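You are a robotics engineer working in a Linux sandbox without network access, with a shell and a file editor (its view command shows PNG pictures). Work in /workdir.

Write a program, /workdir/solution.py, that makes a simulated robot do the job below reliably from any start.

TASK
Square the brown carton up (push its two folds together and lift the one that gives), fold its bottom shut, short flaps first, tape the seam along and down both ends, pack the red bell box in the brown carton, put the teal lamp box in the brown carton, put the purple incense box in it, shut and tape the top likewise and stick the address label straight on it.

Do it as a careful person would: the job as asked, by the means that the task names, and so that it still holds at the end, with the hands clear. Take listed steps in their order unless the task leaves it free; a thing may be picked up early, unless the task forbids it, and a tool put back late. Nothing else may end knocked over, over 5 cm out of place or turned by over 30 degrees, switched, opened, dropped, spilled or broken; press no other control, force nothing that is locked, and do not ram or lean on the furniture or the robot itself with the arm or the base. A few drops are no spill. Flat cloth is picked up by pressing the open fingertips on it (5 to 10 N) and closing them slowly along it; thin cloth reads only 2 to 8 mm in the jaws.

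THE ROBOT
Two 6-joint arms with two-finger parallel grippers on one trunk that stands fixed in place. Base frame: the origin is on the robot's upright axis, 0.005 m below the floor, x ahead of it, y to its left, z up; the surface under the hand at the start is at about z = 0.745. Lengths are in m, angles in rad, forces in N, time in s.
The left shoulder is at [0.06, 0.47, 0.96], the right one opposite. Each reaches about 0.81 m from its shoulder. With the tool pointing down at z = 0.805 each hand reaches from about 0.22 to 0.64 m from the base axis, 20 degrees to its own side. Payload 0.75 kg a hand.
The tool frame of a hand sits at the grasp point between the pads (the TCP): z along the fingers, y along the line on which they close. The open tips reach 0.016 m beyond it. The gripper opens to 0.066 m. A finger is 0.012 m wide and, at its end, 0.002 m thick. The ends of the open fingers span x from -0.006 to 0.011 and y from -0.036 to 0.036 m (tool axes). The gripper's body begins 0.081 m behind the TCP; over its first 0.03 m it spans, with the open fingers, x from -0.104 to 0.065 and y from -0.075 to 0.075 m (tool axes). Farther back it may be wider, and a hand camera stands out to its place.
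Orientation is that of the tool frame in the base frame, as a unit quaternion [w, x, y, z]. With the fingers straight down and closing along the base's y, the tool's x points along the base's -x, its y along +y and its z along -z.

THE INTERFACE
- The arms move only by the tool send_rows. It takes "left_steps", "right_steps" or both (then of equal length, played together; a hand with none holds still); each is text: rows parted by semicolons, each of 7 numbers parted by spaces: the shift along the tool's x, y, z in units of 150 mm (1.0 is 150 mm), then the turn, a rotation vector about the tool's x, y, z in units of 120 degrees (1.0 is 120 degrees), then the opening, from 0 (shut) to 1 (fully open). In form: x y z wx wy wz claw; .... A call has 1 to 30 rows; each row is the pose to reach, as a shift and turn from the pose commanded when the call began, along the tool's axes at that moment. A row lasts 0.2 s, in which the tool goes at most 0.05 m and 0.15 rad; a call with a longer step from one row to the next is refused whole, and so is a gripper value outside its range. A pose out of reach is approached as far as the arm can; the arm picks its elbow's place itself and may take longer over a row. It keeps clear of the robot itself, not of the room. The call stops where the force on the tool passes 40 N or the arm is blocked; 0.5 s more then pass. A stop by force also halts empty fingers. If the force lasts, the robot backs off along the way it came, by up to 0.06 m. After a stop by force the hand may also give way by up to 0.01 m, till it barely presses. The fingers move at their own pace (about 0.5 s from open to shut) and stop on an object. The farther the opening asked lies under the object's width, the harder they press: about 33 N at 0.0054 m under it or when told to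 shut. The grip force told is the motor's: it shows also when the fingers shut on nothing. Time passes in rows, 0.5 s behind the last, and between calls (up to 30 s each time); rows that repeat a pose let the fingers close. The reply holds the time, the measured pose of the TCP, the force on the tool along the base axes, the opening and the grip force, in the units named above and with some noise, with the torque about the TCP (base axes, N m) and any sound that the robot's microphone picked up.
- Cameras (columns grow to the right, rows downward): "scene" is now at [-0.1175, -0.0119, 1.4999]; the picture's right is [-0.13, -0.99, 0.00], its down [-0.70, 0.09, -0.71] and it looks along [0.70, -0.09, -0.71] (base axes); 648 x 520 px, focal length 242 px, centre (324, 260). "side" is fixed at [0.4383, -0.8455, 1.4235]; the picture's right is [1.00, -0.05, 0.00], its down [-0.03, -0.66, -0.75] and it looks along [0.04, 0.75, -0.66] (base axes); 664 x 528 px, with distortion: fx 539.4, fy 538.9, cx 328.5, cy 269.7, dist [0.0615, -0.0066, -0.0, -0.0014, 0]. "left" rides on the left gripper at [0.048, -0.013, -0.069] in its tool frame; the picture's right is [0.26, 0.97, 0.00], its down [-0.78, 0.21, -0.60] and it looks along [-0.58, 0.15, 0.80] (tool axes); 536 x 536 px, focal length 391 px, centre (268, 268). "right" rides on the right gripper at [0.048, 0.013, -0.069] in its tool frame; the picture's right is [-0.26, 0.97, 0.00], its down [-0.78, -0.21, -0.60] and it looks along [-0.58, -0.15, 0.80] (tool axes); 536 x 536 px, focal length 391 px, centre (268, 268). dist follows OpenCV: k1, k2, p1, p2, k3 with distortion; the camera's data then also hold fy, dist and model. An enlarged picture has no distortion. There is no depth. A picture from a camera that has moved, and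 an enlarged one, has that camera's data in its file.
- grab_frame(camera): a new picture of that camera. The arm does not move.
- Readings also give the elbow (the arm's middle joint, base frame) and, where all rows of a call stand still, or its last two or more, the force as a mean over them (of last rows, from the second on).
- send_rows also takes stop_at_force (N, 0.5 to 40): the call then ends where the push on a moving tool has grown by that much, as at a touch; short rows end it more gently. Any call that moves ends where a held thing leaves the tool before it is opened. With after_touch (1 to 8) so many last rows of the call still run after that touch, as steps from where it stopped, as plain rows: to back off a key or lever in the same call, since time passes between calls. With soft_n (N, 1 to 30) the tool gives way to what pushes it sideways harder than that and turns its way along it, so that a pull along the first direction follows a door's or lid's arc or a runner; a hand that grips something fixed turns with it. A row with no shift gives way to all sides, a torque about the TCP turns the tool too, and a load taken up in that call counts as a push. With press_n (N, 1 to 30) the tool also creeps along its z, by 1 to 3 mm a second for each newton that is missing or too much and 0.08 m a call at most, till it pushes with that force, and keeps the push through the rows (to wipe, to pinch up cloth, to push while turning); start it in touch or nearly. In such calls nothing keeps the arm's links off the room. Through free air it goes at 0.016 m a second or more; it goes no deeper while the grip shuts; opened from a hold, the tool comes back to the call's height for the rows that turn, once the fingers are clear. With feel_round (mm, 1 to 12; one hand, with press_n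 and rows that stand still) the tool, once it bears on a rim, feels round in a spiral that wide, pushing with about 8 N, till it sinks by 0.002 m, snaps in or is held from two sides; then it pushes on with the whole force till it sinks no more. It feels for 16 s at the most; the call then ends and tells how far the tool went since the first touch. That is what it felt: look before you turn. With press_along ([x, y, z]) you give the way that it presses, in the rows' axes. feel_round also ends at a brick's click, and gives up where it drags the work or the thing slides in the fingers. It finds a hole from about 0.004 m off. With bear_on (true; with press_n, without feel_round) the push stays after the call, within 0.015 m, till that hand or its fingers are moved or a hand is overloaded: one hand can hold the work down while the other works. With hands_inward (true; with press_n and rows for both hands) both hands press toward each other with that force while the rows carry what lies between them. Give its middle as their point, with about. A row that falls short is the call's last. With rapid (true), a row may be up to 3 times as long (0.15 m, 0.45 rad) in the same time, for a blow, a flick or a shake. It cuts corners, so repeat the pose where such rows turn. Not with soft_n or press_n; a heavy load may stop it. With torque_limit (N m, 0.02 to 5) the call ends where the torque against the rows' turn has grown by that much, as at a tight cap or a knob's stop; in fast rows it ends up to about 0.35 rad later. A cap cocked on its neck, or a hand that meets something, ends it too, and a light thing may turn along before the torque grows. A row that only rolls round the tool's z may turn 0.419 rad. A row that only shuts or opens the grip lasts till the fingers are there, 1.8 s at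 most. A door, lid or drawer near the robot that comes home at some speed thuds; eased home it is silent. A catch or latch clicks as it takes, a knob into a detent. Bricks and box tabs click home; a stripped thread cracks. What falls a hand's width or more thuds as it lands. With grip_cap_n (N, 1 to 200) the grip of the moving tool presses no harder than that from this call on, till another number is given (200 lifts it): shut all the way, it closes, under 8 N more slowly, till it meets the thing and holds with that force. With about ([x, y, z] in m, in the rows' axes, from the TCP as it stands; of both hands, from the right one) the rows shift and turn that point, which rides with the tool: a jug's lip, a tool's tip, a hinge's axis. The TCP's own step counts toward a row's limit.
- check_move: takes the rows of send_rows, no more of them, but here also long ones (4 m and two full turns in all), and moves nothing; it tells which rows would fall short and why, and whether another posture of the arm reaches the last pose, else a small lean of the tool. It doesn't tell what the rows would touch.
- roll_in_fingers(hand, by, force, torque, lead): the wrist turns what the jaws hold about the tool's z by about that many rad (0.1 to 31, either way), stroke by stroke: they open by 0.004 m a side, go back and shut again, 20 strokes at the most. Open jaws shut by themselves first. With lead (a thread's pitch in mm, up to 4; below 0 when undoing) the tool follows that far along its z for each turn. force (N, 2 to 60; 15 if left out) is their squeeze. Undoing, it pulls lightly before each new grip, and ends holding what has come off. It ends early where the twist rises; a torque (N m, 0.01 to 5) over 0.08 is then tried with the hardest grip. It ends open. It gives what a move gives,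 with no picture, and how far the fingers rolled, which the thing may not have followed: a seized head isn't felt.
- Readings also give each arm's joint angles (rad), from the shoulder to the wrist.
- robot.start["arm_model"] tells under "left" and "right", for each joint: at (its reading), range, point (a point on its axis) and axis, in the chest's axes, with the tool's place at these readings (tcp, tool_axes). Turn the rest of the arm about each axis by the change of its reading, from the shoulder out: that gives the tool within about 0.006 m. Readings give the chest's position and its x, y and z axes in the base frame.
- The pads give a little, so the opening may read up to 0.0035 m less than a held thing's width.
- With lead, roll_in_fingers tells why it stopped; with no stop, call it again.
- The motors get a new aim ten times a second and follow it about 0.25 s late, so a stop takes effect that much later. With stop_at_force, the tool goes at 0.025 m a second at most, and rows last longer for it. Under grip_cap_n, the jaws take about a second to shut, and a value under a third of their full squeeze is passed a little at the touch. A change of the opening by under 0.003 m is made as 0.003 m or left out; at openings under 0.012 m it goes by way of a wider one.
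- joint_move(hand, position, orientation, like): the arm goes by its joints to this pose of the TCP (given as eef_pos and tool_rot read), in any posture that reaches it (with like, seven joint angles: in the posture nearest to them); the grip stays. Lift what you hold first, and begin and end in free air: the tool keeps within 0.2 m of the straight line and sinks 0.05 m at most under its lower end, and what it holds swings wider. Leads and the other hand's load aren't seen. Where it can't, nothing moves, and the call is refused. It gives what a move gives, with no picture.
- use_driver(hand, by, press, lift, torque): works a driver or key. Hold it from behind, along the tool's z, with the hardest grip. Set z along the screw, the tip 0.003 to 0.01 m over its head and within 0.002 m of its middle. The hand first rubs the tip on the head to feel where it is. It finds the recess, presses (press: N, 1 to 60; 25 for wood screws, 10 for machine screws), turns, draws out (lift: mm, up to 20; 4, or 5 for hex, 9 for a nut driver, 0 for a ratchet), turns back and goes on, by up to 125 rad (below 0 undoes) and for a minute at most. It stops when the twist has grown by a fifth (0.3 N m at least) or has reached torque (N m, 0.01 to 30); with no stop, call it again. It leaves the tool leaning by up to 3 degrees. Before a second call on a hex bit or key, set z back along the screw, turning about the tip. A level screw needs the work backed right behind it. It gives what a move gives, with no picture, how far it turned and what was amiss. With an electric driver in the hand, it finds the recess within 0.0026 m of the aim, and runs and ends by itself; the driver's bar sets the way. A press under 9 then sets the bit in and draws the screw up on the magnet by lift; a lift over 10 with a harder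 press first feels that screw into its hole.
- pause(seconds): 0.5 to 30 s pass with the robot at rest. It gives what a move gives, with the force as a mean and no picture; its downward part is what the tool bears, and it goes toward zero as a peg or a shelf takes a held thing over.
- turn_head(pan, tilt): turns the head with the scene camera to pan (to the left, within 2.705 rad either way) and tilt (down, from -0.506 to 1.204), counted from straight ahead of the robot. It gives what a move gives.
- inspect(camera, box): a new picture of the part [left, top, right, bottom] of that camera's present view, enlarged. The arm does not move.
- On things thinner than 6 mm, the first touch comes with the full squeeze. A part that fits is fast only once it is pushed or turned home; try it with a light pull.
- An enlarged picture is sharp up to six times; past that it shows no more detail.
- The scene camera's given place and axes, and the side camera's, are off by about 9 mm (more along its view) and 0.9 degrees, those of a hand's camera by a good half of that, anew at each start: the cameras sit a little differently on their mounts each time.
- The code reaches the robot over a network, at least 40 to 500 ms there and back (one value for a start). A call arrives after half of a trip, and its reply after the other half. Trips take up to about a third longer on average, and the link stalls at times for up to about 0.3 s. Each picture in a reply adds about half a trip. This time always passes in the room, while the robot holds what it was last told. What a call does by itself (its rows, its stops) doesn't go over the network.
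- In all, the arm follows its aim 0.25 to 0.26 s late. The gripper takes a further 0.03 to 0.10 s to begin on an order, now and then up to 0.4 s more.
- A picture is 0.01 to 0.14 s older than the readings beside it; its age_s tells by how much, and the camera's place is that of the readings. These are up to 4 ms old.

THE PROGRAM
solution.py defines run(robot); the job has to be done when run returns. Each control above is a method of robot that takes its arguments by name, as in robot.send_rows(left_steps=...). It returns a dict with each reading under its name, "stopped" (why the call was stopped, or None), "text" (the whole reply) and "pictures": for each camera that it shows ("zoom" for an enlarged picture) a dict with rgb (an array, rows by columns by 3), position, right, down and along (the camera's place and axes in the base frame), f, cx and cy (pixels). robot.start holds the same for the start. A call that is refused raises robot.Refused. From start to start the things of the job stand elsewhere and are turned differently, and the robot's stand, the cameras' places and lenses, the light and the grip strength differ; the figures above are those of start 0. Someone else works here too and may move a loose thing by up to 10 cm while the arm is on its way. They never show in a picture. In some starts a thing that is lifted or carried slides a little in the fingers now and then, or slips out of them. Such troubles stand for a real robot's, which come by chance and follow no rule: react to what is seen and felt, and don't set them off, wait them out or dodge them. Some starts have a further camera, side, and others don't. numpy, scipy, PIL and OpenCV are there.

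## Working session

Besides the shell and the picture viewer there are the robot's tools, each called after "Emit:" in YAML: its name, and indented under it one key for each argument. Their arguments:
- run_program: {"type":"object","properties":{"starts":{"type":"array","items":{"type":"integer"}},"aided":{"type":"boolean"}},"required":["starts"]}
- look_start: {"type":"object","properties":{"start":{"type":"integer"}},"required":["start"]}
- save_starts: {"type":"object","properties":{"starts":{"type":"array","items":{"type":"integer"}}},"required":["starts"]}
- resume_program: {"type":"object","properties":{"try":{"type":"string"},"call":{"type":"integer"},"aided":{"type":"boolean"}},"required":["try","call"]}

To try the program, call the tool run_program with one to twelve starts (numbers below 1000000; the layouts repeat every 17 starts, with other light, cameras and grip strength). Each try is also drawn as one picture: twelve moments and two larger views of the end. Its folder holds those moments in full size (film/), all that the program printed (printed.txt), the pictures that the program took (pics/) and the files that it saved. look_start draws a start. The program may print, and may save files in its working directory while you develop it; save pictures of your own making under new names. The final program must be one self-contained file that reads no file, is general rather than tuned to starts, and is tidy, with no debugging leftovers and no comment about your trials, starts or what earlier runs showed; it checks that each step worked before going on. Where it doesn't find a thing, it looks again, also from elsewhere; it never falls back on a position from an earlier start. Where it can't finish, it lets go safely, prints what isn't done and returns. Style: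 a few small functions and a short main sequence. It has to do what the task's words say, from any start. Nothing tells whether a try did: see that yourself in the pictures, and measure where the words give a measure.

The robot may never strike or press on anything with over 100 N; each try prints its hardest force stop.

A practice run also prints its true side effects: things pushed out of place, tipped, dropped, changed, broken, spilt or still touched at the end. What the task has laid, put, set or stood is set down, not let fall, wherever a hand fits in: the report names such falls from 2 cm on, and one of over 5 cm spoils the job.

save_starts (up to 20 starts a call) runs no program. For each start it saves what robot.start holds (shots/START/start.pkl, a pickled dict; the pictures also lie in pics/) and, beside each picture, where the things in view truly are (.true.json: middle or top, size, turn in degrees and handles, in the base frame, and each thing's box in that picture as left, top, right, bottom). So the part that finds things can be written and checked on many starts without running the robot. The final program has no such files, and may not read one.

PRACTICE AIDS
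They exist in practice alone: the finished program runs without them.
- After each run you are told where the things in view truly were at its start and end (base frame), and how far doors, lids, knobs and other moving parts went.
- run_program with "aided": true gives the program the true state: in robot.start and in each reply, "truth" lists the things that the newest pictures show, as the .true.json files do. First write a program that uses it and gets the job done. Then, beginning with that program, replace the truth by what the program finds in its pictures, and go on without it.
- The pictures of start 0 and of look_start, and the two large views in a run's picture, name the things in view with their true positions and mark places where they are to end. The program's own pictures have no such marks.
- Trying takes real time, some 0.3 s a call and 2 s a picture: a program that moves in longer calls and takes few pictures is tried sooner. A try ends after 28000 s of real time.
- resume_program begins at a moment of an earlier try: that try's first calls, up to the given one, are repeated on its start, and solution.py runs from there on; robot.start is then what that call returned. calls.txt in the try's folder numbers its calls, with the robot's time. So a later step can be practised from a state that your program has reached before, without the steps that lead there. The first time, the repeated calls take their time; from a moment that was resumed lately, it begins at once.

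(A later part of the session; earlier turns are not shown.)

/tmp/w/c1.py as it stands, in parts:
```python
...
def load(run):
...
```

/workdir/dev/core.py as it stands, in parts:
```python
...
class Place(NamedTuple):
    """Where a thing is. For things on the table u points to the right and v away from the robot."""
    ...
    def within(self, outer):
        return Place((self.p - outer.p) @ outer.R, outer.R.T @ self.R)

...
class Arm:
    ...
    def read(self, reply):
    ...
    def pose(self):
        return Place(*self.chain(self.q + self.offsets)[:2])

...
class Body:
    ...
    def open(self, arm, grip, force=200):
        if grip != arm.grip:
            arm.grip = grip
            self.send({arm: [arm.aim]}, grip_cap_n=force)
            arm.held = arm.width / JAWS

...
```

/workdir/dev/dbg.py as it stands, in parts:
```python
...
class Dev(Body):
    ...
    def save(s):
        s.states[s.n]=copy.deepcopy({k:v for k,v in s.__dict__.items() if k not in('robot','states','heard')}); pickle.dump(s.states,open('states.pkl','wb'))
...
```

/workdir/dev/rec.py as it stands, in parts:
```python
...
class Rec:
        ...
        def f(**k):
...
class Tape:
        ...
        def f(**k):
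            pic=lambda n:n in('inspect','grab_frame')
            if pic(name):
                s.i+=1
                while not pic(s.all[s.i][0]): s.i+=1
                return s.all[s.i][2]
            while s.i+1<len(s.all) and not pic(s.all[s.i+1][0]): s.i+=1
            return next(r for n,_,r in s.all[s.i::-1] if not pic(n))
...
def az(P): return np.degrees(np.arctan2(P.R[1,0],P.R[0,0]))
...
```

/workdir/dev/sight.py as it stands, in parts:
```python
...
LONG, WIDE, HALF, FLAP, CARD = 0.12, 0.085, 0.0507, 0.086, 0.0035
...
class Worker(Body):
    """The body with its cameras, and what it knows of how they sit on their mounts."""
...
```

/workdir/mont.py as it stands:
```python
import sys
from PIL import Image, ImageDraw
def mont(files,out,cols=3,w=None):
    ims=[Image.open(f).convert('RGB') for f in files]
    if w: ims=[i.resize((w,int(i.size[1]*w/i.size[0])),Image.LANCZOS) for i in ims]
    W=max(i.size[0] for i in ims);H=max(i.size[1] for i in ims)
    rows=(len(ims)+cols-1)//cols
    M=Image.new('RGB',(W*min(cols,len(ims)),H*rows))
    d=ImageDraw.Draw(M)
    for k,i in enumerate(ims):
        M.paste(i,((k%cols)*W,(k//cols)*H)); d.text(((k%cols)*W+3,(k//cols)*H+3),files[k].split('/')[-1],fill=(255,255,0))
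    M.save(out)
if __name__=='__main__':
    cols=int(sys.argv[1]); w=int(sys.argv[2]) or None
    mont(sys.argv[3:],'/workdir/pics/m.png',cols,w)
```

Emit:
run_program:
  starts: [34,35,36,38,40,45]
  aided: true

```text
start 34: the program ran to its end; ended at 555 s after 192 calls; force stops 0; side effects: carton back bottom is still touched; carton front bottom is still touched; carton right bottom is still touched; picture: runs/088_start34/film.png
truly, at the start (base frame, m): brown carton middle [0.411, -0.132, 0.748], turned -82.0 degrees; red bell box middle [0.431, 0.189, 0.796], turned -82.0 degrees; brown carton inside top [0.367, -0.138, 0.835], turned -82.0 degrees; teal lamp box middle [0.445, 0.09, 0.788], turned -82.0 degrees; purple incense box middle [0.522, 0.151, 0.776], turned -82.0 degrees; address label middle [0.3, 0.12, 0.833], turned -82.0 degrees; label feeder middle [0.325, 0.124, 0.796], turned -82.0 degrees; order board middle [0.394, 0.133, 0.752], turned -82.0 degrees; brown carton front bottom flap middle [0.318, -0.145, 0.748], turned to 0.0 degrees (shut 90.0, open 0.0); brown carton left bottom flap middle [0.317, -0.11, 0.755], turned to 0.0 degrees (shut 90.0, open 0.0); brown carton left wall middle [0.406, -0.097, 0.755], turned to 2.0 degrees (shut 90.0, open 0.0); brown carton back bottom flap middle [0.342, -0.313, 0.758], turned to 0.0 degrees (shut 90.0, open 0.0); brown carton back wall middle [0.435, -0.3, 0.758], turned to 178.0 degrees (shut 90.0, open 0.0); brown carton front top flap middle [0.504, -0.119, 0.748], turned to 0.0 degrees (shut 90.0, open 0.0); brown carton left top flap middle [0.495, -0.085, 0.755], turned to 0.0 degrees (shut 90.0, open 0.0); brown carton back top flap middle [0.528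, -0.287, 0.758], turned to 0.0 degrees (shut 90.0, open 0.0)
truly, at the end (base frame, m): brown carton middle [0.294, -0.192, 0.883], turned -68.0 degrees; red bell box middle [0.431, 0.189, 0.796], turned -82.0 degrees; brown carton inside top [0.374, -0.159, 0.927], turned -68.0 degrees; teal lamp box middle [0.445, 0.09, 0.788], turned -82.0 degrees; purple incense box middle [0.522, 0.151, 0.776], turned -82.0 degrees; address label middle [0.3, 0.12, 0.833], turned -82.0 degrees; brown carton right bottom flap middle [0.401, -0.23, 0.923], turned to 98.1 degrees (shut 90.0, open 0.0); brown carton right wall middle [0.419, -0.269, 0.883], turned to 92.1 degrees (shut 90.0, open 0.0); brown carton left bottom flap middle [0.345, -0.083, 0.93], turned to 89.4 degrees (shut 90.0, open 0.0); brown carton back bottom flap middle [0.413, -0.136, 0.943], turned to 77.4 degrees (shut 90.0, open 0.0); brown carton front bottom flap middle [0.318, -0.182, 0.968], turned to 36.8 degrees (shut 90.0, open 0.0); brown carton left wall middle [0.327, -0.043, 0.883], turned to 92.1 degrees (shut 90.0, open 0.0); brown carton back wall middle [0.452, -0.121, 0.883], turned to 87.9 degrees (shut 90.0, open 0.0); brown carton back top flap middle [0.452, -0.121, 0.789], turned to 0.7 degrees (shut 90.0, open 0.0); brown carton left top flap middle [0.327, -0.043, 0.793], turned to 0.0 degrees (shut 90.0, open 0.0); brown carton front top flap middle [0.293, -0.192, 0.789], turned to -0.6 degrees (shut 90.0, open 0.0)
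truly, parts that move: brown carton front bottom flap turns from 90 (shut) to 0 (open) degrees: 0 at the start, -0.2 to 49.2 on the way, 36.8 at the end; brown carton left bottom flap turns from 90 (shut) to 0 (open) degrees: 0 at the start, 0 to 108.4 on the way, 89.4 at the end; brown carton left wall turns from 90 (shut) to 0 (open) degrees: 2 at the start, 2 to 135 on the way, 92.1 at the end; brown carton back bottom flap turns from 90 (shut) to 0 (open) degrees: 0 at the start, -0.3 to 77.6 on the way, 77.4 at the end; brown carton back wall turns from 90 (shut) to 0 (open) degrees: 178 at the start, 45 to 178 on the way, 87.9 at the end; brown carton front top flap turns from 90 (shut) to 0 (open) degrees: 0 at the start, -2.6 to 1.2 on the way, -0.6 at the end; brown carton left top flap turns from 90 (shut) to 0 (open) degrees: 0 at the start, 0 to 0 on the way, 0 at the end; brown carton back top flap turns from 90 (shut) to 0 (open) degrees: 0 at the start, 0 to 3.3 on the way, 0.7 at the end

start 35: the program ran to its end; ended at 260 s after 106 calls; force stops 0; side effects: gun board was pushed out of place; picture: runs/088_start35/film.png
truly, at the start (base frame, m): brown carton middle [0.416, -0.099, 0.736], turned -95.0 degrees; red bell box middle [0.521, 0.23, 0.784], turned -94.0 degrees; brown carton inside top [0.371, -0.095, 0.823], turned -95.0 degrees; teal lamp box middle [0.514, 0.131, 0.776], turned -94.0 degrees; purple incense box middle [0.603, 0.175, 0.764], turned -94.0 degrees; address label middle [0.378, 0.19, 0.821], turned -94.0 degrees; brown carton left bottom flap middle [0.329, -0.057, 0.743], turned to 0.0 degrees (shut 90.0, open 0.0); brown carton front bottom flap middle [0.322, -0.091, 0.736], turned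 to 0.0 degrees (shut 90.0, open 0.0); brown carton left wall middle [0.418, -0.064, 0.743], turned to 2.0 degrees (shut 90.0, open 0.0); label feeder middle [0.404, 0.189, 0.784], turned -94.0 degrees; brown carton back bottom flap middle [0.309, -0.261, 0.746], turned to 0.0 degrees (shut 90.0, open 0.0); brown carton left top flap middle [0.508, -0.071, 0.743], turned to 0.0 degrees (shut 90.0, open 0.0); brown carton back wall middle [0.402, -0.268, 0.746], turned to 178.0 degrees (shut 90.0, open 0.0); brown carton front top flap middle [0.509, -0.106, 0.736], turned to 0.0 degrees (shut 90.0, open 0.0); order board middle [0.473, 0.184, 0.74], turned -94.0 degrees; brown carton back top flap middle [0.496, -0.276, 0.746], turned to 0.0 degrees (shut 90.0, open 0.0)
truly, at the end (base frame, m): brown carton middle [0.402, -0.185, 0.736], turned -90.0 degrees; red bell box middle [0.521, 0.23, 0.784], turned -94.0 degrees; brown carton inside top [0.358, -0.185, 0.823], turned -90.0 degrees; teal lamp box middle [0.514, 0.131, 0.776], turned -94.0 degrees; purple incense box middle [0.603, 0.175, 0.764], turned -94.0 degrees; address label middle [0.378, 0.19, 0.821], turned -94.0 degrees; red tape gun middle [0.4, -0.559, 0.775], turned 0.0 degrees; brown carton back wall middle [0.401, -0.355, 0.746], turned to 178.0 degrees (shut 90.0, open 0.0); brown carton right bottom flap middle [0.311, -0.39, 0.739], turned to -0.1 degrees (shut 90.0, open 0.0); brown carton back bottom flap middle [0.307, -0.354, 0.746], turned to 0.1 degrees (shut 90.0, open 0.0); brown carton back top flap middle [0.495, -0.356, 0.746], turned to -0.6 degrees (shut 90.0, open 0.0); tape gun board middle [0.436, -0.561, 0.74], turned -90.0 degrees; brown carton front bottom flap middle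 [0.308, -0.185, 0.736], turned to 0.6 degrees (shut 90.0, open 0.0); brown carton front top flap middle [0.496, -0.186, 0.736], turned to -0.0 degrees (shut 90.0, open 0.0); brown carton left wall middle [0.403, -0.15, 0.743], turned to 2.0 degrees (shut 90.0, open 0.0); brown carton left bottom flap middle [0.313, -0.149, 0.743], turned to -0.2 degrees (shut 90.0, open 0.0)
truly, parts that move: brown carton left bottom flap turns from 90 (shut) to 0 (open) degrees: 0 at the start, -0.2 to 0 on the way, -0.2 at the end; brown carton front bottom flap turns from 90 (shut) to 0 (open) degrees: 0 at the start, 0 to 0.6 on the way, 0.6 at the end; brown carton left wall turns from 90 (shut) to 0 (open) degrees: 2 at the start, 2 to 9.9 on the way, 2 at the end; brown carton back bottom flap turns from 90 (shut) to 0 (open) degrees: 0 at the start, 0 to 0.1 on the way, 0.1 at the end; brown carton left top flap turns from 90 (shut) to 0 (open) degrees: 0 at the start, 0 to 0.1 on the way, 0.1 at the end; brown carton back wall turns from 90 (shut) to 0 (open) degrees: 178 at the start, 170.1 to 178 on the way, 178 at the end; brown carton front top flap turns from 90 (shut) to 0 (open) degrees: 0 at the start, -0.1 to 0 on the way, -0 at the end; brown carton back top flap turns from 90 (shut) to 0 (open) degrees: 0 at the start, -0.6 to 0 on the way, -0.6 at the end

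start 36: the program ran to its end; ended at 337 s after 119 calls; force stops 0; side effects: none; picture: runs/088_start36/film.png
truly, at the start (base frame, m): brown carton middle [0.491, -0.129, 0.747], turned -85.0 degrees; red bell box middle [0.504, 0.203, 0.794], turned -81.0 degrees; brown carton inside top [0.447, -0.132, 0.833], turned -85.0 degrees; teal lamp box middle [0.521, 0.104, 0.787], turned -81.0 degrees; purple incense box middle [0.596, 0.167, 0.775], turned -81.0 degrees; address label middle [0.374, 0.131, 0.832], turned -81.0 degrees; label feeder middle [0.4, 0.135, 0.794], turned -81.0 degrees; brown carton left bottom flap middle [0.398, -0.101, 0.754], turned to 0.0 degrees (shut 90.0, open 0.0); brown carton front bottom flap middle [0.397, -0.136, 0.747], turned to 0.0 degrees (shut 90.0, open 0.0); order board middle [0.468, 0.146, 0.751], turned -81.0 degrees; brown carton back bottom flap middle [0.411, -0.306, 0.756], turned to 0.0 degrees (shut 90.0, open 0.0); brown carton left wall middle [0.488, -0.094, 0.754], turned to 2.0 degrees (shut 90.0, open 0.0); brown carton right bottom flap middle [0.418, -0.34, 0.75], turned to -0.0 degrees (shut 90.0, open 0.0); brown carton back wall middle [0.505, -0.298, 0.756], turned to 178.0 degrees (shut 90.0, open 0.0); brown carton right wall middle [0.507, -0.333, 0.75], turned to 2.0 degrees (shut 90.0, open 0.0); brown carton left top flap middle [0.578, -0.087, 0.754], turned to 0.0 degrees (shut 90.0, open 0.0)
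truly, at the end (base frame, m): brown carton middle [0.518, -0.1, 0.747], turned -88.0 degrees; red bell box middle [0.504, 0.203, 0.794], turned -81.0 degrees; brown carton inside top [0.473, -0.102, 0.833], turned -88.0 degrees; teal lamp box middle [0.521, 0.105, 0.787], turned -81.0 degrees; purple incense box middle [0.596, 0.168, 0.775], turned -81.0 degrees; address label middle [0.377, 0.134, 0.832], turned -77.0 degrees; brown carton right wall middle [0.527, -0.305, 0.75], turned to 2.0 degrees (shut 90.0, open 0.0); brown carton right bottom flap middle [0.437, -0.308, 0.75], turned to -0.0 degrees (shut 90.0, open 0.0); brown carton back wall middle [0.525, -0.27, 0.756], turned to 178.0 degrees (shut 90.0, open 0.0); red tape gun middle [0.549, -0.562, 0.786], turned 8.0 degrees; brown carton back bottom flap middle [0.431, -0.274, 0.757], turned to -0.5 degrees (shut 90.0, open 0.0); brown carton right top flap middle [0.617, -0.301, 0.75], turned to -0.0 degrees (shut 90.0, open 0.0); tape gun board middle [0.585, -0.558, 0.751], turned -82.0 degrees; brown carton back top flap middle [0.619, -0.265, 0.756], turned to 0.4 degrees (shut 90.0, open 0.0); brown carton front bottom flap middle [0.424, -0.104, 0.747], turned to 0.2 degrees (shut 90.0, open 0.0); brown carton front top flap middle [0.612, -0.096, 0.747], turned to 0.3 degrees (shut 90.0, open 0.0)
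truly, parts that move: brown carton left bottom flap turns from 90 (shut) to 0 (open) degrees: 0 at the start, 0 to 0.3 on the way, 0.1 at the end; brown carton front bottom flap turns from 90 (shut) to 0 (open) degrees: 0 at the start, 0 to 0.2 on the way, 0.2 at the end; brown carton back bottom flap turns from 90 (shut) to 0 (open) degrees: 0 at the start, -0.8 to 0.3 on the way, -0.5 at the end; brown carton left wall turns from 90 (shut) to 0 (open) degrees: 2 at the start, 2 to 12.6 on the way, 2 at the end; brown carton right bottom flap turns from 90 (shut) to 0 (open) degrees: -0 at the start, -0 to 0.2 on the way, -0 at the end; brown carton back wall turns from 90 (shut) to 0 (open) degrees: 178 at the start, 167.4 to 178 on the way, 178 at the end; brown carton right wall turns from 90 (shut) to 0 (open) degrees: 2 at the start, 2 to 12.6 on the way, 2 at the end; brown carton left top flap turns from 90 (shut) to 0 (open) degrees: 0 at the start, -0.3 to 0.1 on the way, -0.2 at the end

start 38: the program ran to its end; ended at 563 s after 187 calls; force stops 0; side effects: carton back bottom is still touched; carton front bottom is still touched; carton right bottom is still touched; picture: runs/088_start38/film.png
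truly, at the start (base frame, m): brown carton middle [0.423, -0.133, 0.735], turned -80.0 degrees; red bell box middle [0.485, 0.208, 0.783], turned -87.0 degrees; brown carton inside top [0.379, -0.14, 0.822], turned -80.0 degrees; teal lamp box middle [0.49, 0.108, 0.775], turned -87.0 degrees; purple incense box middle [0.572, 0.163, 0.763], turned -87.0 degrees; address label middle [0.348, 0.15, 0.82], turned -87.0 degrees; label feeder middle [0.374, 0.152, 0.783], turned -87.0 degrees; brown carton left bottom flap middle [0.329, -0.114, 0.742], turned to 0.0 degrees (shut 90.0, open 0.0); brown carton front bottom flap middle [0.331, -0.149, 0.735], turned to 0.0 degrees (shut 90.0, open 0.0); brown carton left wall middle [0.417, -0.098, 0.742], turned to 2.0 degrees (shut 90.0, open 0.0); order board middle [0.443, 0.156, 0.739], turned -87.0 degrees; brown carton back bottom flap middle [0.36, -0.316, 0.745], turned to 0.0 degrees (shut 90.0, open 0.0); brown carton left top flap middle [0.506, -0.083, 0.742], turned to 0.0 degrees (shut 90.0, open 0.0); brown carton front top flap middle [0.516, -0.117, 0.735], turned to 0.0 degrees (shut 90.0, open 0.0); brown carton back wall middle [0.452, -0.3, 0.745], turned to 178.0 degrees (shut 90.0, open 0.0); brown carton right bottom flap middle [0.37, -0.35, 0.738], turned to -0.0 degrees (shut 90.0, open 0.0)
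truly, at the end (base frame, m): brown carton middle [0.323, -0.163, 0.87], turned -69.0 degrees; red bell box middle [0.485, 0.208, 0.783], turned -87.0 degrees; brown carton inside top [0.404, -0.132, 0.914], turned -69.0 degrees; teal lamp box middle [0.49, 0.108, 0.775], turned -87.0 degrees; purple incense box middle [0.572, 0.163, 0.763], turned -87.0 degrees; address label middle [0.348, 0.15, 0.82], turned -87.0 degrees; brown carton right bottom flap middle [0.429, -0.203, 0.915], turned to 91.7 degrees (shut 90.0, open 0.0); brown carton right wall middle [0.446, -0.243, 0.87], turned to 91.9 degrees (shut 90.0, open 0.0); brown carton left bottom flap middle [0.376, -0.055, 0.917], turned to 89.4 degrees (shut 90.0, open 0.0); brown carton front bottom flap middle [0.345, -0.154, 0.956], turned to 34.2 degrees (shut 90.0, open 0.0); brown carton back bottom flap middle [0.444, -0.111, 0.93], turned to 76.9 degrees (shut 90.0, open 0.0); brown carton left wall middle [0.36, -0.015, 0.87], turned to 91.9 degrees (shut 90.0, open 0.0); brown carton back wall middle [0.483, -0.096, 0.87], turned to 88.1 degrees (shut 90.0, open 0.0); brown carton right top flap middle [0.446, -0.243, 0.78], turned to -0.0 degrees (shut 90.0, open 0.0); brown carton left top flap middle [0.36, -0.015, 0.78], turned to 0.0 degrees (shut 90.0, open 0.0); brown carton back top flap middle [0.482, -0.096, 0.776], turned to 0.8 degrees (shut 90.0, open 0.0)
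truly, parts that move: brown carton left bottom flap turns from 90 (shut) to 0 (open) degrees: 0 at the start, 0 to 108.3 on the way, 89.4 at the end; brown carton front bottom flap turns from 90 (shut) to 0 (open) degrees: 0 at the start, -1.5 to 53 on the way, 34.2 at the end; brown carton left wall turns from 90 (shut) to 0 (open) degrees: 2 at the start, 2 to 135 on the way, 91.9 at the end; brown carton back bottom flap turns from 90 (shut) to 0 (open) degrees: 0 at the start, -2.4 to 78.1 on the way, 76.9 at the end; brown carton left top flap turns from 90 (shut) to 0 (open) degrees: 0 at the start, 0 to 0 on the way, 0 at the end; brown carton front top flap turns from 90 (shut) to 0 (open) degrees: 0 at the start, -1.5 to 1.4 on the way, -0.5 at the end; brown carton back wall turns from 90 (shut) to 0 (open) degrees: 178 at the start, 45 to 178 on the way, 88.1 at the end; brown carton right bottom flap turns from 90 (shut) to 0 (open) degrees: -0 at the start, -0 to 147.7 on the way, 91.7 at the end

start 40: the program ran to its end; ended at 325 s after 114 calls; force stops 0; side effects: none; picture: runs/088_start40/film.png
truly, at the start (base frame, m): brown carton middle [0.436, -0.104, 0.743], turned -94.0 degrees; red bell box middle [0.556, 0.175, 0.791], turned -97.0 degrees; brown carton inside top [0.392, -0.101, 0.83], turned -94.0 degrees; teal lamp box middle [0.545, 0.075, 0.783], turned -97.0 degrees; purple incense box middle [0.635, 0.115, 0.771], turned -97.0 degrees; address label middle [0.411, 0.141, 0.829], turned -97.0 degrees; brown carton back bottom flap middle [0.331, -0.267, 0.753], turned to 0.0 degrees (shut 90.0, open 0.0); brown carton back wall middle [0.425, -0.274, 0.753], turned to 178.0 degrees (shut 90.0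, open 0.0); brown carton front bottom flap middle [0.343, -0.098, 0.743], turned to 0.0 degrees (shut 90.0, open 0.0); brown carton left bottom flap middle [0.349, -0.063, 0.75], turned to 0.0 degrees (shut 90.0, open 0.0); brown carton left wall middle [0.439, -0.069, 0.75], turned to 2.0 degrees (shut 90.0, open 0.0); brown carton back top flap middle [0.518, -0.28, 0.753], turned to 0.0 degrees (shut 90.0, open 0.0); label feeder middle [0.437, 0.138, 0.791], turned -97.0 degrees; brown carton front top flap middle [0.53, -0.111, 0.743], turned to 0.0 degrees (shut 90.0, open 0.0); brown carton left top flap middle [0.528, -0.076, 0.75], turned to 0.0 degrees (shut 90.0, open 0.0); order board middle [0.506, 0.13, 0.747], turned -97.0 degrees
truly, at the end (base frame, m): brown carton middle [0.426, -0.22, 0.747], turned -86.0 degrees; red bell box middle [0.556, 0.175, 0.791], turned -97.0 degrees; brown carton inside top [0.383, -0.221, 0.834], turned -86.0 degrees; teal lamp box middle [0.545, 0.075, 0.783], turned -97.0 degrees; purple incense box middle [0.635, 0.115, 0.771], turned -97.0 degrees; address label middle [0.411, 0.141, 0.829], turned -97.0 degrees; brown carton right bottom flap middle [0.352, -0.431, 0.756], turned to -0.2 degrees (shut 90.0, open 0.0); brown carton back bottom flap middle [0.346, -0.396, 0.762], turned to 0.2 degrees (shut 90.0, open 0.0); brown carton back wall middle [0.439, -0.389, 0.761], turned to 178.0 degrees (shut 90.0, open 0.0); red tape gun middle [0.506, -0.548, 0.783], turned -21.0 degrees; brown carton back top flap middle [0.533, -0.382, 0.76], turned to 0.1 degrees (shut 90.0, open 0.0); tape gun board middle [0.536, -0.516, 0.747], turned -95.0 degrees; brown carton front bottom flap middle [0.333, -0.227, 0.748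], turned to 0.1 degrees (shut 90.0, open 0.0); brown carton left bottom flap middle [0.334, -0.191, 0.754], turned to 0.0 degrees (shut 90.0, open 0.0); brown carton left wall middle [0.424, -0.185, 0.753], turned to 2.0 degrees (shut 90.0, open 0.0); brown carton front top flap middle [0.52, -0.213, 0.746], turned to 0.2 degrees (shut 90.0, open 0.0)
truly, parts that move: brown carton back bottom flap turns from 90 (shut) to 0 (open) degrees: 0 at the start, 0 to 0.2 on the way, 0.2 at the end; brown carton back wall turns from 90 (shut) to 0 (open) degrees: 178 at the start, 177.2 to 178 on the way, 178 at the end; brown carton front bottom flap turns from 90 (shut) to 0 (open) degrees: 0 at the start, 0 to 0.1 on the way, 0.1 at the end; brown carton left bottom flap turns from 90 (shut) to 0 (open) degrees: 0 at the start, 0 to 0 on the way, 0 at the end; brown carton left wall turns from 90 (shut) to 0 (open) degrees: 2 at the start, 2 to 2.8 on the way, 2 at the end; brown carton back top flap turns from 90 (shut) to 0 (open) degrees: 0 at the start, 0 to 0.1 on the way, 0.1 at the end; brown carton front top flap turns from 90 (shut) to 0 (open) degrees: 0 at the start, 0 to 0.2 on the way, 0.2 at the end; brown carton left top flap turns from 90 (shut) to 0 (open) degrees: 0 at the start, 0 to 0 on the way, 0 at the end

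start 45: the program ran to its end; ended at 332 s after 118 calls; force stops 0; side effects: gun board was pushed out of place; picture: runs/088_start45/film.png
truly, at the start (base frame, m): brown carton middle [0.415, -0.123, 0.747], turned -114.0 degrees; red bell box middle [0.55, 0.154, 0.795], turned -104.0 degrees; brown carton inside top [0.374, -0.105, 0.834], turned -114.0 degrees; teal lamp box middle [0.526, 0.057, 0.788], turned -104.0 degrees; purple incense box middle [0.62, 0.085, 0.776], turned -104.0 degrees; address label middle [0.402, 0.139, 0.833], turned -104.0 degrees; red tape gun middle [0.333, -0.532, 0.787], turned -15.0 degrees; tape gun board middle [0.351, -0.54, 0.752], turned -103.0 degrees; brown carton right top flap middle [0.414, -0.347, 0.75], turned to -0.0 degrees (shut 90.0, open 0.0); brown carton back top flap middle [0.432, -0.316, 0.757], turned to 0.0 degrees (shut 90.0, open 0.0); brown carton back wall middle [0.346, -0.278, 0.757], turned to 178.0 degrees (shut 90.0, open 0.0); brown carton back bottom flap middle [0.26, -0.24, 0.757], turned to 0.0 degrees (shut 90.0, open 0.0); brown carton front top flap middle [0.5, -0.161, 0.747], turned to 0.0 degrees (shut 90.0, open 0.0)
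truly, at the end (base frame, m): brown carton middle [0.333, -0.222, 0.747], turned -98.0 degrees; red bell box middle [0.55, 0.154, 0.795], turned -104.0 degrees; brown carton inside top [0.289, -0.216, 0.834], turned -98.0 degrees; teal lamp box middle [0.526, 0.057, 0.788], turned -104.0 degrees; purple incense box middle [0.62, 0.085, 0.776], turned -104.0 degrees; address label middle [0.402, 0.139, 0.833], turned -104.0 degrees; brown carton back bottom flap middle [0.217, -0.377, 0.757], turned to 0.3 degrees (shut 90.0, open 0.0); brown carton back wall middle [0.31, -0.39, 0.757], turned to 178.0 degrees (shut 90.0, open 0.0); red tape gun middle [0.331, -0.591, 0.787], turned -10.0 degrees; brown carton back top flap middle [0.403, -0.403, 0.757], turned to 0.2 degrees (shut 90.0, open 0.0); tape gun board middle [0.347, -0.602, 0.752], turned -96.0 degrees; brown carton front bottom flap middle [0.241, -0.209, 0.748], turned to 1.0 degrees (shut 90.0, open 0.0); brown carton left bottom flap middle [0.249, -0.175, 0.755], turned to -0.6 degrees (shut 90.0, open 0.0); brown carton left wall middle [0.338, -0.187, 0.754], turned to 2.0 degrees (shut 90.0, open 0.0); brown carton front top flap middle [0.426, -0.235, 0.748], turned to 0.3 degrees (shut 90.0, open 0.0); brown carton left top flap middle [0.427, -0.199, 0.754], turned to 0.0 degrees (shut 90.0, open 0.0)
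truly, parts that move: brown carton right top flap turns from 90 (shut) to 0 (open) degrees: -0 at the start, -0 to -0 on the way, -0 at the end; brown carton back top flap turns from 90 (shut) to 0 (open) degrees: 0 at the start, 0 to 0.2 on the way, 0.2 at the end; brown carton back wall turns from 90 (shut) to 0 (open) degrees: 178 at the start, 175.2 to 178 on the way, 178 at the end; brown carton back bottom flap turns from 90 (shut) to 0 (open) degrees: 0 at the start, 0 to 2.4 on the way, 0.3 at the end; brown carton front top flap turns from 90 (shut) to 0 (open) degrees: 0 at the start, 0 to 0.3 on the way, 0.3 at the end; brown carton left wall turns from 90 (shut) to 0 (open) degrees: 2 at the start, 2 to 4.8 on the way, 2 at the end; brown carton left bottom flap turns from 90 (shut) to 0 (open) degrees: 0 at the start, -0.6 to 0 on the way, -0.6 at the end; brown carton front bottom flap turns from 90 (shut) to 0 (open) degrees: 0 at the start, 0 to 1 on the way, 1 at the end
```

```bash
cd /workdir; for d in runs/088_*; do echo "## $d"; sed -n '/== 1/,$p' $d/log.txt | sed 's/  */ /g; s/ [bflr][bt]f=90//g; s/ carton//' | cut -c1-200; done
```

```text
## runs/088_start34
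== 1 square call 91 t=229
 chose push_open [0.01, 0.1, 16, 0] room 13 cpu 1
[95] lying [0.82] moved[-5 0] 0 2.2 err[0 0] 0 0 lw=2
[101] lying [0.87] moved[0 0] -0 2.0 err[0 0] 0 0 lw=2
[113] lying [0.73] moved[55 -3] 1 69.5 err[ 1 -1] -0 0 lw=69
== 2 set_square call 114 t=319
 chose work_at (array([ 0.27, -0.06]), 14, 'az', -68) room 13 cpu 0
[115] lying [0.85] moved[-1 0] 0 69.0 err[0 0] -0 0 lw=69
 chose stand_up [0, 15] room 12 cpu 0
[128] standing [0.87] moved[18 1] 0 74.3 err[1 1 2] -0 90 
[147] standing [0.87] moved[ 1 -1] 0 89.4 err[0 0 2] 0 90 btf=2 lw=89
== 3 fold_flaps call 148 t=424
[163] overbend:271: stopped in row 1 (right hand): the held thing left the tool; the commanded pose is now the measured one
[169] standing [0.79] moved[ 0 -2] 0 88.3 err[0 0 2] -1 90 lbf=107 lw=88 rbf=92
 chose <lambda> 46 room 13 cpu 0
FAILED Failed('a long flap jams') fold_long:294 < fold_flaps:313 [0.294, -0.192, 0.883] y-68.0 t90 bbf=77 fbf=37 lbf=89 lw=92 rbf=98
## runs/088_start35
== 1 square call 87 t=195
 chose push_open [0, 0.1, 16, 0] room 14 cpu 0
[94] lying [0.91] moved[0 0] 0 2.0 err[0 0] 0 0 lw=2
[106] lying [0.84] moved[23 -6] 4 2.0 err[0 0] -1 0 lw=2
FAILED Failed('there is no place where the arms can work') choose:316 < best:320 < square:146 [0.402, -0.185, 0.736] y-90.0 t0 lw=2
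## runs/088_start36
== 1 square call 88 t=219
 chose push_open [0, 0.1, 16, 15] room 10 cpu 3
[94] lying [0.89] moved[0 0] 0 1.9 err[0 0] -0 0 lw=2
[104] push_open:136: heard: thud
[106] lying [0.85] moved[-83 29] -4 2.1 err[1 0] -0 0 
 chose push_open [0, 0.1, 16, 15] room -3 cpu 1
[111] lying [0.9] moved[0 0] 0 2.1 err[0 0] -0 0 lw=2
[119] lying [0.9] moved[-74 0] 1 2.0 err[0 0] 0 0 
FAILED Failed('there is no place where the arms can work') choose:316 < best:320 < square:146 [0.518, -0.1, 0.747] y-88.0 t0 
## runs/088_start38
== 1 square call 91 t=232
 chose push_open [0, 0.1, 16, 0] room 17 cpu 0
[97] lying [0.85] moved[0 0] 0 1.9 err[0 0] -0 0 lw=2
[109] lying [0.76] moved[58 1] 0 71.2 err[ 2 -5] 0 0 lw=69
== 2 set_square call 110 t=310
 chose work_at (array([ 0.27, -0.06]), 19, 'az', -68) room 12 cpu 0
[111] lying [0.7] moved[-2 0] 0 70.2 err[ 1 -2] 0 0 lw=69
 chose stand_up [0.05, 30] room 18 cpu 0
[124] standing [0.86] moved[31 0] 1 70.9 err[-1 0 1] -0 90 
[143] standing [0.86] moved[ 0 -2] 0 89.9 err[0 0 1] 0 90 lw=90
== 3 fold_flaps call 144 t=427
[163] standing [0.75] moved[ 1 -2] -0 88.3 err[1 0 1] -0 90 lbf=108 lw=88 rbf=96
 chose <lambda> 38 room 13 cpu 0
FAILED Failed('a long flap jams') fold_long:294 < fold_flaps:313 [0.323, -0.163, 0.87] y-69.0 t90 bbf=77 fbf=34 lbf=89 lw=92 rbf=92
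## runs/088_start40
== 1 square call 89 t=226
 chose push_open [0.03, 0.1, 16, 15] room 4 cpu 3
[95] lying [0.83] moved[-3 -1] -0 2.1 err[-1 1] -0 0 lw=2
[102] lying [0.89] moved[0 0] 0 2.0 err[-1 1] -0 0 lw=2
[114] lying [0.64] moved[26 3] 9 2.8 err[4 0] 0 2 lw=2
FAILED Failed('there is no place where the arms can work') choose:316 < best:320 < square:146 [0.426, -0.22, 0.747] y-86.0 t2 lw=2
## runs/088_start45
== 1 square call 92 t=234
 chose push_open [0.03, 0.1, 16, 15] room 9 cpu 2
[98] lying [0.81] moved[-5 0] 0 1.7 err[1 0] 0 0 lw=2
[105] lying [0.81] moved[0 0] 0 1.7 err[1 0] 0 0 lw=2
[118] lying [0.38, 0.53] moved[ 36 -13] 23 0.386 err[ 20 -12] 8 0 lw=2
FAILED Failed('there is no place where the arms can work') choose:316 < best:320 < square:146 [0.333, -0.222, 0.747] y-98.0 t0 lw=2
```

```bash
cd /workdir; cat dev/fk.py
```

```text
"""python3 dev/fk.py RUN STEP FIRST LAST [frame]: fingertips in the carton's true frame (top) for recorded calls"""
import sys; sys.path.insert(0,'/workdir/dev')
from rec import *
run,k,a,z=sys.argv[1],*map(int,sys.argv[2:5])
_,n,st=pickle.load(open(glob.glob(f'/workdir/runs/{run}/state_{k}_*')[0],'rb')); b=Worker.__new__(Worker); b.__dict__.update(st)
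n0=min(int(f.split('_')[-2]) for f in glob.glob(f'/workdir/runs/{run}/state_*')); n0=0 if n0<10 else n0
for i,(name,kw,r) in enumerate(Tape(run).all,n0):
    if a<=i<=z and 'left_eef_pos' in r:
        b.left.read(r); b.right.read(r); T={t['name']:t for t in r.get('truth') or []}; c,w=T.get('brown carton'),T.get('brown carton back wall')
        F=eval('b.'+(sys.argv[5:] or ['top'])[0])
        if c and w and not sys.argv[5:]: F=b.gauge@Place(np.add(c['centre'],w['centre'])/2+HALF*Z,rot(Z,(c['yaw']+180)%180-180))
        print(i,name[:4],*[f"{a.name[0]}{((a.pose.at(.003,0,.016)-F.p)@F.R*1000).round().astype(int)} w{a.width*1000:.0f} F{(a.force@F.R).round().astype(int)}" for a in b.arms],' '.join(''.join(w[0] for w in k.split()[2:])+f"={t['now']:.0f}" for k,t in sorted(T.items()) if 'now' in t and abs(t['now'])>1.5 and k[13:] not in('back wall','right wall')))
```

```bash
cd /workdir; cat > /tmp/w/sq.py <<'E'
import sys; sys.path.insert(0,'/workdir/dev')
from rec import *
def show(run,a,z):
    _,n,st=pickle.load(open(glob.glob(f'/workdir/runs/{run}/state_1_*')[0],'rb')); b=Worker.__new__(Worker); b.__dict__.update(st)
    n0=min(int(f.split('_')[-2]) for f in glob.glob(f'/workdir/runs/{run}/state_*')); n0=0 if n0<10 else n0; F0=None; print(run)
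    for i,(name,kw,r) in enumerate(Tape(run).all,n0):
        if a<=i<=z and 'left_eef_pos' in r:
            b.left.read(r); b.right.read(r); T={t['name']:t for t in r.get('truth') or []}; c=T.get('brown carton'); w=T.get('brown carton left wall') or T.get('brown carton right wall')
            F=b.gauge@Place(np.r_[c['centre'][:2],b.mat.p[2]],rot(Z,c['yaw'])); F0=F0 or F; f=lambda x:' '.join(f'{v:.0f}' for v in x)
            L=(b.left.pose.at(.003,.033,.016)-F.at(-LONG,0))@F.R; R=(b.right.pose.at(.003,0,.016)-F.at(.29,0))@F.R
            print(i,f"c[{f(F.within(F0).p[:2]*1000)}] y{az(F.within(F0)):.0f} t{c['tilt']} w{w['now'] if w else -1:.0f} L[{f(L*1000)}] F[{f(b.left.force@F.R)}] R[{f(R*1000)}] F[{f(b.right.force@F.R)}]")
for x in sys.argv[1:]: r,a,z=x.split(':'); show(r,int(a),int(z))
E
python3 /tmp/w/sq.py 088_start34:102:106 088_start38:98:102 088_start35:95:100 088_start36:95:100 088_start36:112:116 088_start40:103:108 088_start45:106:111
```

```text
088_start34
102 c[0 0] y0 t0 w2 L[-6 -21 2] F[3 1 5] R[17 -21 2] F[0 1 5]
103 c[-12 1] y0 t0 w8 L[1 -20 2] F[9 4 1] R[7 -21 20] F[15 -1 -8]
104 c[21 3] y0 t2 w16 L[-0 -20 2] F[-14 -3 13] R[-0 -22 56] F[4 -1 -8]
105 c[67 1] y0 t0 w35 L[0 -17 2] F[-16 -7 9] R[-22 -20 94] F[3 -1 -8]
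106 c[79 3] y1 t0 w70 L[-21 -10 8] F[3 7 -3] R[-102 -24 157] F[10 -4 -0]
088_start38
98 c[0 0] y-0 t0 w2 L[-8 -21 2] F[-19 -6 8] R[16 -23 0] F[1 -1 5]
99 c[-14 2] y-0 t3 w2 L[1 -21 2] F[7 4 1] R[8 -24 22] F[14 6 -7]
100 c[20 3] y-0 t2 w16 L[0 -18 2] F[-9 -1 12] R[0 -22 55] F[4 -3 -8]
101 c[64 -0] y-0 t1 w32 L[1 -15 1] F[-10 -3 7] R[-20 -20 94] F[3 -2 -7]
102 c[80 4] y1 t0 w71 L[-22 -13 7] F[4 6 -5] R[-105 -26 156] F[9 -5 -3]
088_start35
95 c[0 0] y-0 t0 w2 L[-7 -22 1] F[-10 -9 8] R[16 -26 1] F[1 -6 6]
96 c[-16 2] y-0 t2 w3 L[1 -19 2] F[6 9 -2] R[9 -21 22] F[13 -3 -9]
97 c[17 4] y-0 t4 w10 L[2 -17 2] F[-12 -7 9] R[3 -24 57] F[2 9 -7]
98 c[63 3] y3 t0 w2 L[1 -14 1] F[-12 -11 9] R[-24 -37 95] F[-0 -2 -9]
99 c[87 -6] y5 t0 w2 L[-29 -2 2] F[9 8 -9] R[-123 -28 150] F[5 -10 -2]
100 c[87 -6] y5 t0 w2 L[-35 -1 2] F[12 8 -9] R[-207 -22 123] F[6 -9 1]
088_start36
95 c[0 0] y0 t0 w2 L[-9 -21 1] F[-20 -11 7] R[16 -24 1] F[-1 1 4]
96 c[-18 -0] y0 t0 w9 L[2 -13 1] F[13 12 -3] R[7 -23 22] F[11 -2 -8]
97 c[16 -0] y0 t3 w13 L[2 -14 3] F[4 6 -2] R[1 -22 56] F[5 -3 -7]
98 c[53 2] y2 t2 w2 L[8 -11 2] F[-13 -6 11] R[-19 -35 93] F[-1 -1 -7]
99 c[48 -3] y3 t2 w2 L[11 -12 2] F[13 6 -11] R[-87 -30 153] F[1 -7 -4]
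100 c[42 -4] y3 t2 w2 L[11 -12 2] F[13 6 -11] R[-164 -25 122] F[0 4 6]
088_start36
112 c[0 0] y0 t0 w2 L[-3 -19 8] F[-9 -8 9] R[16 -21 1] F[0 4 4]
113 c[-11 2] y0 t3 w2 L[3 -15 8] F[15 18 0] R[7 -22 22] F[19 -1 -6]
114 c[1 2] y1 t0 w2 L[29 -19 9] F[8 7 3] R[11 -28 57] F[-1 -3 -8]
115 c[-6 0] y1 t0 w2 L[-0 -17 7] F[17 13 -5] R[19 -22 9] F[-1 7 0]
116 c[-6 0] y1 t0 w2 L[-6 -17 82] F[-0 0 -8] R[22 -26 84] F[0 -3 -8]
088_start40
103 c[0 0] y-0 t0 w2 L[-9 -22 1] F[-13 -9 7] R[16 -20 12] F[2 -11 32]
104 c[-15 3] y-2 t1 w2 L[0 -24 1] F[9 12 -3] R[6 -13 22] F[11 1 -9]
105 c[23 3] y-0 t1 w3 L[-1 -21 6] F[2 2 4] R[-10 -24 56] F[-2 10 -8]
106 c[62 5] y5 t1 w3 L[-0 -11 2] F[-11 -7 9] R[-27 -50 93] F[-2 -0 -8]
107 c[88 -2] y8 t2 w2 L[-31 1 2] F[13 8 -10] R[-129 -42 150] F[4 -10 -2]
108 c[88 -2] y8 t2 w2 L[-38 2 2] F[12 7 -9] R[-214 -31 124] F[1 2 5]
088_start45
106 c[0 0] y0 t0 w2 L[-6 -23 1] F[-1 -3 6] R[16 -16 2] F[-2 4 6]
107 c[-15 2] y1 t2 w5 L[-0 -17 1] F[4 19 -3] R[7 -21 22] F[10 -2 -13]
108 c[17 -4] y7 t0 w2 L[-0 3 2] F[-5 -3 9] R[-4 -45 58] F[-6 8 -7]
109 c[68 -28] y13 t0 w2 L[0 43 2] F[-14 -14 9] R[-29 -48 94] F[-0 -1 -9]
110 c[98 -34] y16 t0 w2 L[-28 57 2] F[11 14 -9] R[-131 -28 150] F[6 -7 -4]
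111 c[98 -34] y16 t0 w2 L[-34 59 2] F[12 14 -9] R[-213 -6 122] F[6 -6 1]
```

```bash
cd /workdir; python3 dev/fk.py 088_start34 3 169 192 | cut -c1-150; echo; python3 dev/fk.py 087_start27 3 170 196 | cut -c1-150 | tail -22; python3 mont.py 2 780 runs/088_start34/film/*end* 2>/dev/null || ls runs/088_start34/film
```

```text
170 send l[-77 -37 -10] w0 F[-12   1   3] r[193  34  93] w33 F[ 1  2 -5] lbf=107 lw=88 rbf=92
171 send l[-77 -37 -10] w0 F[-12   1   2] r[251 230  99] w33 F[ -4 -11  -2] lbf=107 lw=88 rbf=92
172 send l[-77 -37 -10] w0 F[-12  -1   2] r[150  85  65] w33 F[ 0  0 -6] lbf=107 lw=88 rbf=92
173 join l[-77 -37 -10] w0 F[-13   0   3] r[150  85  66] w33 F[-1 -3 -7] lbf=107 lw=88 rbf=92
174 send l[-77 -37 -10] w0 F[-13   0   3] r[96 87 63] w33 F[ 3 19  1] lbf=107 lw=88 rbf=92
175 send l[-77 -37 -10] w0 F[-14   0   2] r[95 86 64] w2 F[ 3 17  1] lbf=107 lw=88 rbf=92
176 send l[-77 -37 -10] w0 F[-13  -1   3] r[95 86 64] w2 F[ 1 10  0] lbf=107 lw=88 rbf=92
177 send l[-77 -39 -11] w0 F[-11   0   3] r[95 26 14] w3 F[-1  2  9] bbf=77 lbf=108 lw=88 rbf=92
178 send l[-138  -40   33] w0 F[14 -1 -1] r[95 26 15] w3 F[-1  1 10] bbf=77 lbf=89 lw=88 rbf=92
179 send l[-139  -39   33] w33 F[14  1  0] r[95 26 15] w3 F[-2  1 10] bbf=77 lbf=89 lw=88 rbf=92
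180 send l[-152  -88   65] w33 F[13  0 -2] r[95 27 15] w3 F[-1  0  9] bbf=77 lbf=89 lw=88 rbf=92
181 join l[-151  -89   65] w33 F[ 8  0 -4] r[95 27 15] w3 F[-1  0  9] bbf=77 lbf=89 lw=88 rbf=92
182 send l[-94 -88  63] w33 F[-13   1   0] r[95 26 15] w3 F[-1  2  8] bbf=77 lbf=89 lw=88 rbf=92
183 send l[-94 -87  63] w2 F[-11   0  -1] r[95 26 15] w3 F[-1  2  9] bbf=77 lbf=89 lw=88 rbf=92
184 send l[-94 -87  63] w2 F[-12   0   0] r[95 26 15] w3 F[-1  1  9] bbf=77 lbf=89 lw=88 rbf=92
185 send l[-91 -42  43] w13 F[-19  -7  19] r[93 25 15] w2 F[6 2 7] bbf=77 btf=3 fbf=49 ftf=-3 lbf=89 lw=90 rbf=92
186 send l[-91 -49  51] w2 F[-5  4 -8] r[93 26 15] w3 F[ 7 -1  9] bbf=77 fbf=37 lbf=89 lw=90 rbf=96
187 send l[-87 -49  47] w8 F[-3 -6 14] r[89 26 15] w2 F[0 1 8] bbf=77 btf=2 fbf=42 lbf=89 lw=92 rbf=98
188 send l[-86 -47  49] w17 F[-17  -9  21] r[90 25 14] w2 F[2 3 6] bbf=78 btf=3 fbf=42 ftf=-2 lbf=89 lw=92 rbf=98
189 send l[-87 -51  52] w3 F[-3  3 -8] r[89 26 14] w3 F[ 4 -1 11] bbf=77 btf=2 fbf=36 lbf=89 lw=92 rbf=98
190 send l[-87 -47  49] w9 F[-5 -8 15] r[89 25 14] w2 F[2 2 6] bbf=78 fbf=41 ftf=-2 lbf=90 lw=92 rbf=98
191 send l[-86 -48  51] w18 F[-21 -10  23] r[89 26 14] w2 F[4 2 6] bbf=78 btf=2 fbf=41 ftf=-2 lbf=90 lw=92 rbf=98
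192 send l[-87 -48  53] w2 F[-2  2 -7] r[89 26 14] w3 F[ 5  1 10] bbf=77 fbf=37 lbf=89 lw=92 rbf=98

174 send l[-77 -36 -10] w0 F[-7  0  4] r[97 25 13] w3 F[-1  2  7] bbf=78 lbf=106 lw=88 rbf=91
175 send l[-138  -34   34] w0 F[14  0 -1] r[98 25 13] w3 F[-2 -2  9] bbf=78 btf=2 lbf=89 lw=88 rbf=91
176 send l[-140  -35   33] w33 F[16  0  1] r[98 25 13] w3 F[-2 -1  9] bbf=78 btf=2 lbf=89 lw=88 rbf=91
177 send l[-151  -81   65] w33 F[13  1 -1] r[98 25 13] w3 F[-1 -1  8] bbf=78 btf=2 lbf=89 lw=88 rbf=91
178 join l[-150  -80   66] w33 F[11  1 -3] r[98 25 13] w3 F[-2 -2  7] bbf=78 btf=2 lbf=89 lw=88 rbf=91
179 send l[-96 -83  62] w33 F[-13   0   0] r[98 25 13] w3 F[-2 -1  8] bbf=78 btf=2 lbf=89 lw=88 rbf=91
180 send l[-95 -87  63] w2 F[-10  -1   1] r[97 26 13] w3 F[-1 -2  7] bbf=78 btf=2 lbf=89 lw=88 rbf=91
181 send l[-95 -87  63] w2 F[-10   0   0] r[97 26 13] w3 F[-2 -2  7] bbf=78 btf=2 lbf=89 lw=88 rbf=91
182 send l[-94 -32  29] w6 F[-17  -7  12] r[97 25 13] w3 F[ 3 -3  6] bbf=78 btf=2 fbf=63 lbf=89 lw=89 rbf=91
183 paus l[-95 -32  29] w6 F[-19  -7  13] r[96 25 13] w3 F[ 4 -2  6] bbf=78 btf=2 fbf=63 lbf=89 lw=89 rbf=91
184 send l[-94 -45  45] w2 F[13  5 -5] r[97 25 13] w3 F[ 2 -3  8] bbf=78 btf=2 fbf=44 lbf=89 lw=89 rbf=91
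185 send l[-94 -46  45] w32 F[ 8  2 -7] r[97 26 13] w3 F[ 2 -3  9] bbf=78 fbf=36 lbf=89 lw=89 rbf=91
186 send l[-148  -46   47] w32 F[13  2 -5] r[97 26 13] w3 F[ 1 -2  8] bbf=78 fbf=36 lbf=89 lw=89 rbf=91
187 send l[-149  -46   47] w66 F[10  3 -6] r[97 26 13] w3 F[ 1 -2  8] bbf=78 fbf=36 lbf=89 lw=89 rbf=91
188 send l[-68 -20  92] w66 F[-11  -1   3] r[97 26 13] w3 F[ 2 -3  8] bbf=78 fbf=36 lbf=89 lw=89 rbf=91
189 join l[-68 -20  91] w66 F[-11  -2   3] r[97 26 13] w3 F[ 2 -1  9] bbf=78 fbf=36 lbf=89 lw=89 rbf=91
190 send l[-67  -6  32] w66 F[ 0 -3  8] r[97 26 13] w3 F[ 2 -1  6] bbf=78 fbf=63 lbf=89 lw=89 rbf=91
191 send l[-67  -7  32] w66 F[ 1 -3  7] r[96 27 20] w3 F[ 2  1 -3] bbf=72 btf=2 fbf=63 lbf=89 lw=89 rbf=91
192 send l[-67  -7  32] w66 F[ 1 -2  8] r[94 27 21] w16 F[ 1  5 -8] bbf=68 btf=2 fbf=63 lbf=89 lw=89 rbf=91
193 send l[-67  -7  32] w66 F[ 0 -2  8] r[158  27  20] w16 F[-5 -8  3] bbf=68 fbf=63 lbf=89 lw=89 rbf=91
194 send l[-68  -2   7] w66 F[ 5 -2 14] r[158  30  20] w16 F[-4 -7  4] bbf=90 fbf=90 lbf=90 lw=89 rbf=91
196 paus l[-68  -2   7] w66 F[ 4 -2 14] r[158  30  20] w16 F[-5 -8  4] bbf=90 fbf=90 lbf=90 lw=89 rbf=91
00_0s.png
01_21s.png
02_49s.png
03_82s.png
04_120s.png
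05_157s.png
06_189s.png
07_249s.png
08_319s.png
09_394s.png
10_467s.png
11_555s.png
```

```bash
cd /workdir; python3 - <<'E'
from PIL import Image
im=Image.open('runs/088_start34/film.png'); print(im.size); w,h=im.size
im.crop((0,int(h*.55),w,h)).save('pics/m.png')
E
for r in 073_start3:3 083_start3:9; do d=${r%:*}; k=${r#*:}; n=$(ls runs/$d/state_${k}_* | sed 's/.*state_[0-9]*_//; s/_.*//'); python3 dev/fk.py $d $k $n $((n+60)) | grep "fbf\|ftf" | grep -v "bf=90 .*bf=90 .*bf=90 lw" | head -4 | sed 's/ [bflr]bf=90//g'| cut -c1-150; done
```

```text
(1280, 1000)
153 paus l[-66   1   2] w66 F[-11  -4   2] r[65  1 -3] w66 F[-2  3  7] ftf=2 lbf=89 lw=90 rbf=95
154 send l[-67 -14   1] w0 F[-9 -3  2] r[65 -3 -4] w66 F[-2  2  8] fbf=-6 lw=92 rbf=96
156 send l[-77 -22   2] w0 F[14  3  4] r[91  5 44] w66 F[-1  0 -7] ftf=4 lbf=89 lw=88 rbf=56
157 send l[-77 -22   2] w0 F[13  4  3] r[92  5 44] w53 F[-1  4 -6] ftf=4 lbf=89 lw=88 rbf=56
359 paus l[-439  241  292] w66 F[ 1  1 -4] r[161   6 -15] w66 F[ -4 -12   2]
364 send l[-66   2   3] w66 F[-11  -2   5] r[64 -1 -3] w66 F[-2  5  8] ltf=87 lw=88 rtf=94
365 paus l[-67   2   1] w66 F[-11  -3   4] r[64 -1 -3] w66 F[-2  4  8] ltf=89 lw=88 rtf=94
366 send l[-67  -7  -1] w0 F[-4 -2  5] r[65 -1 -4] w66 F[-2  3  7] ltf=91 lw=88 rtf=95
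```

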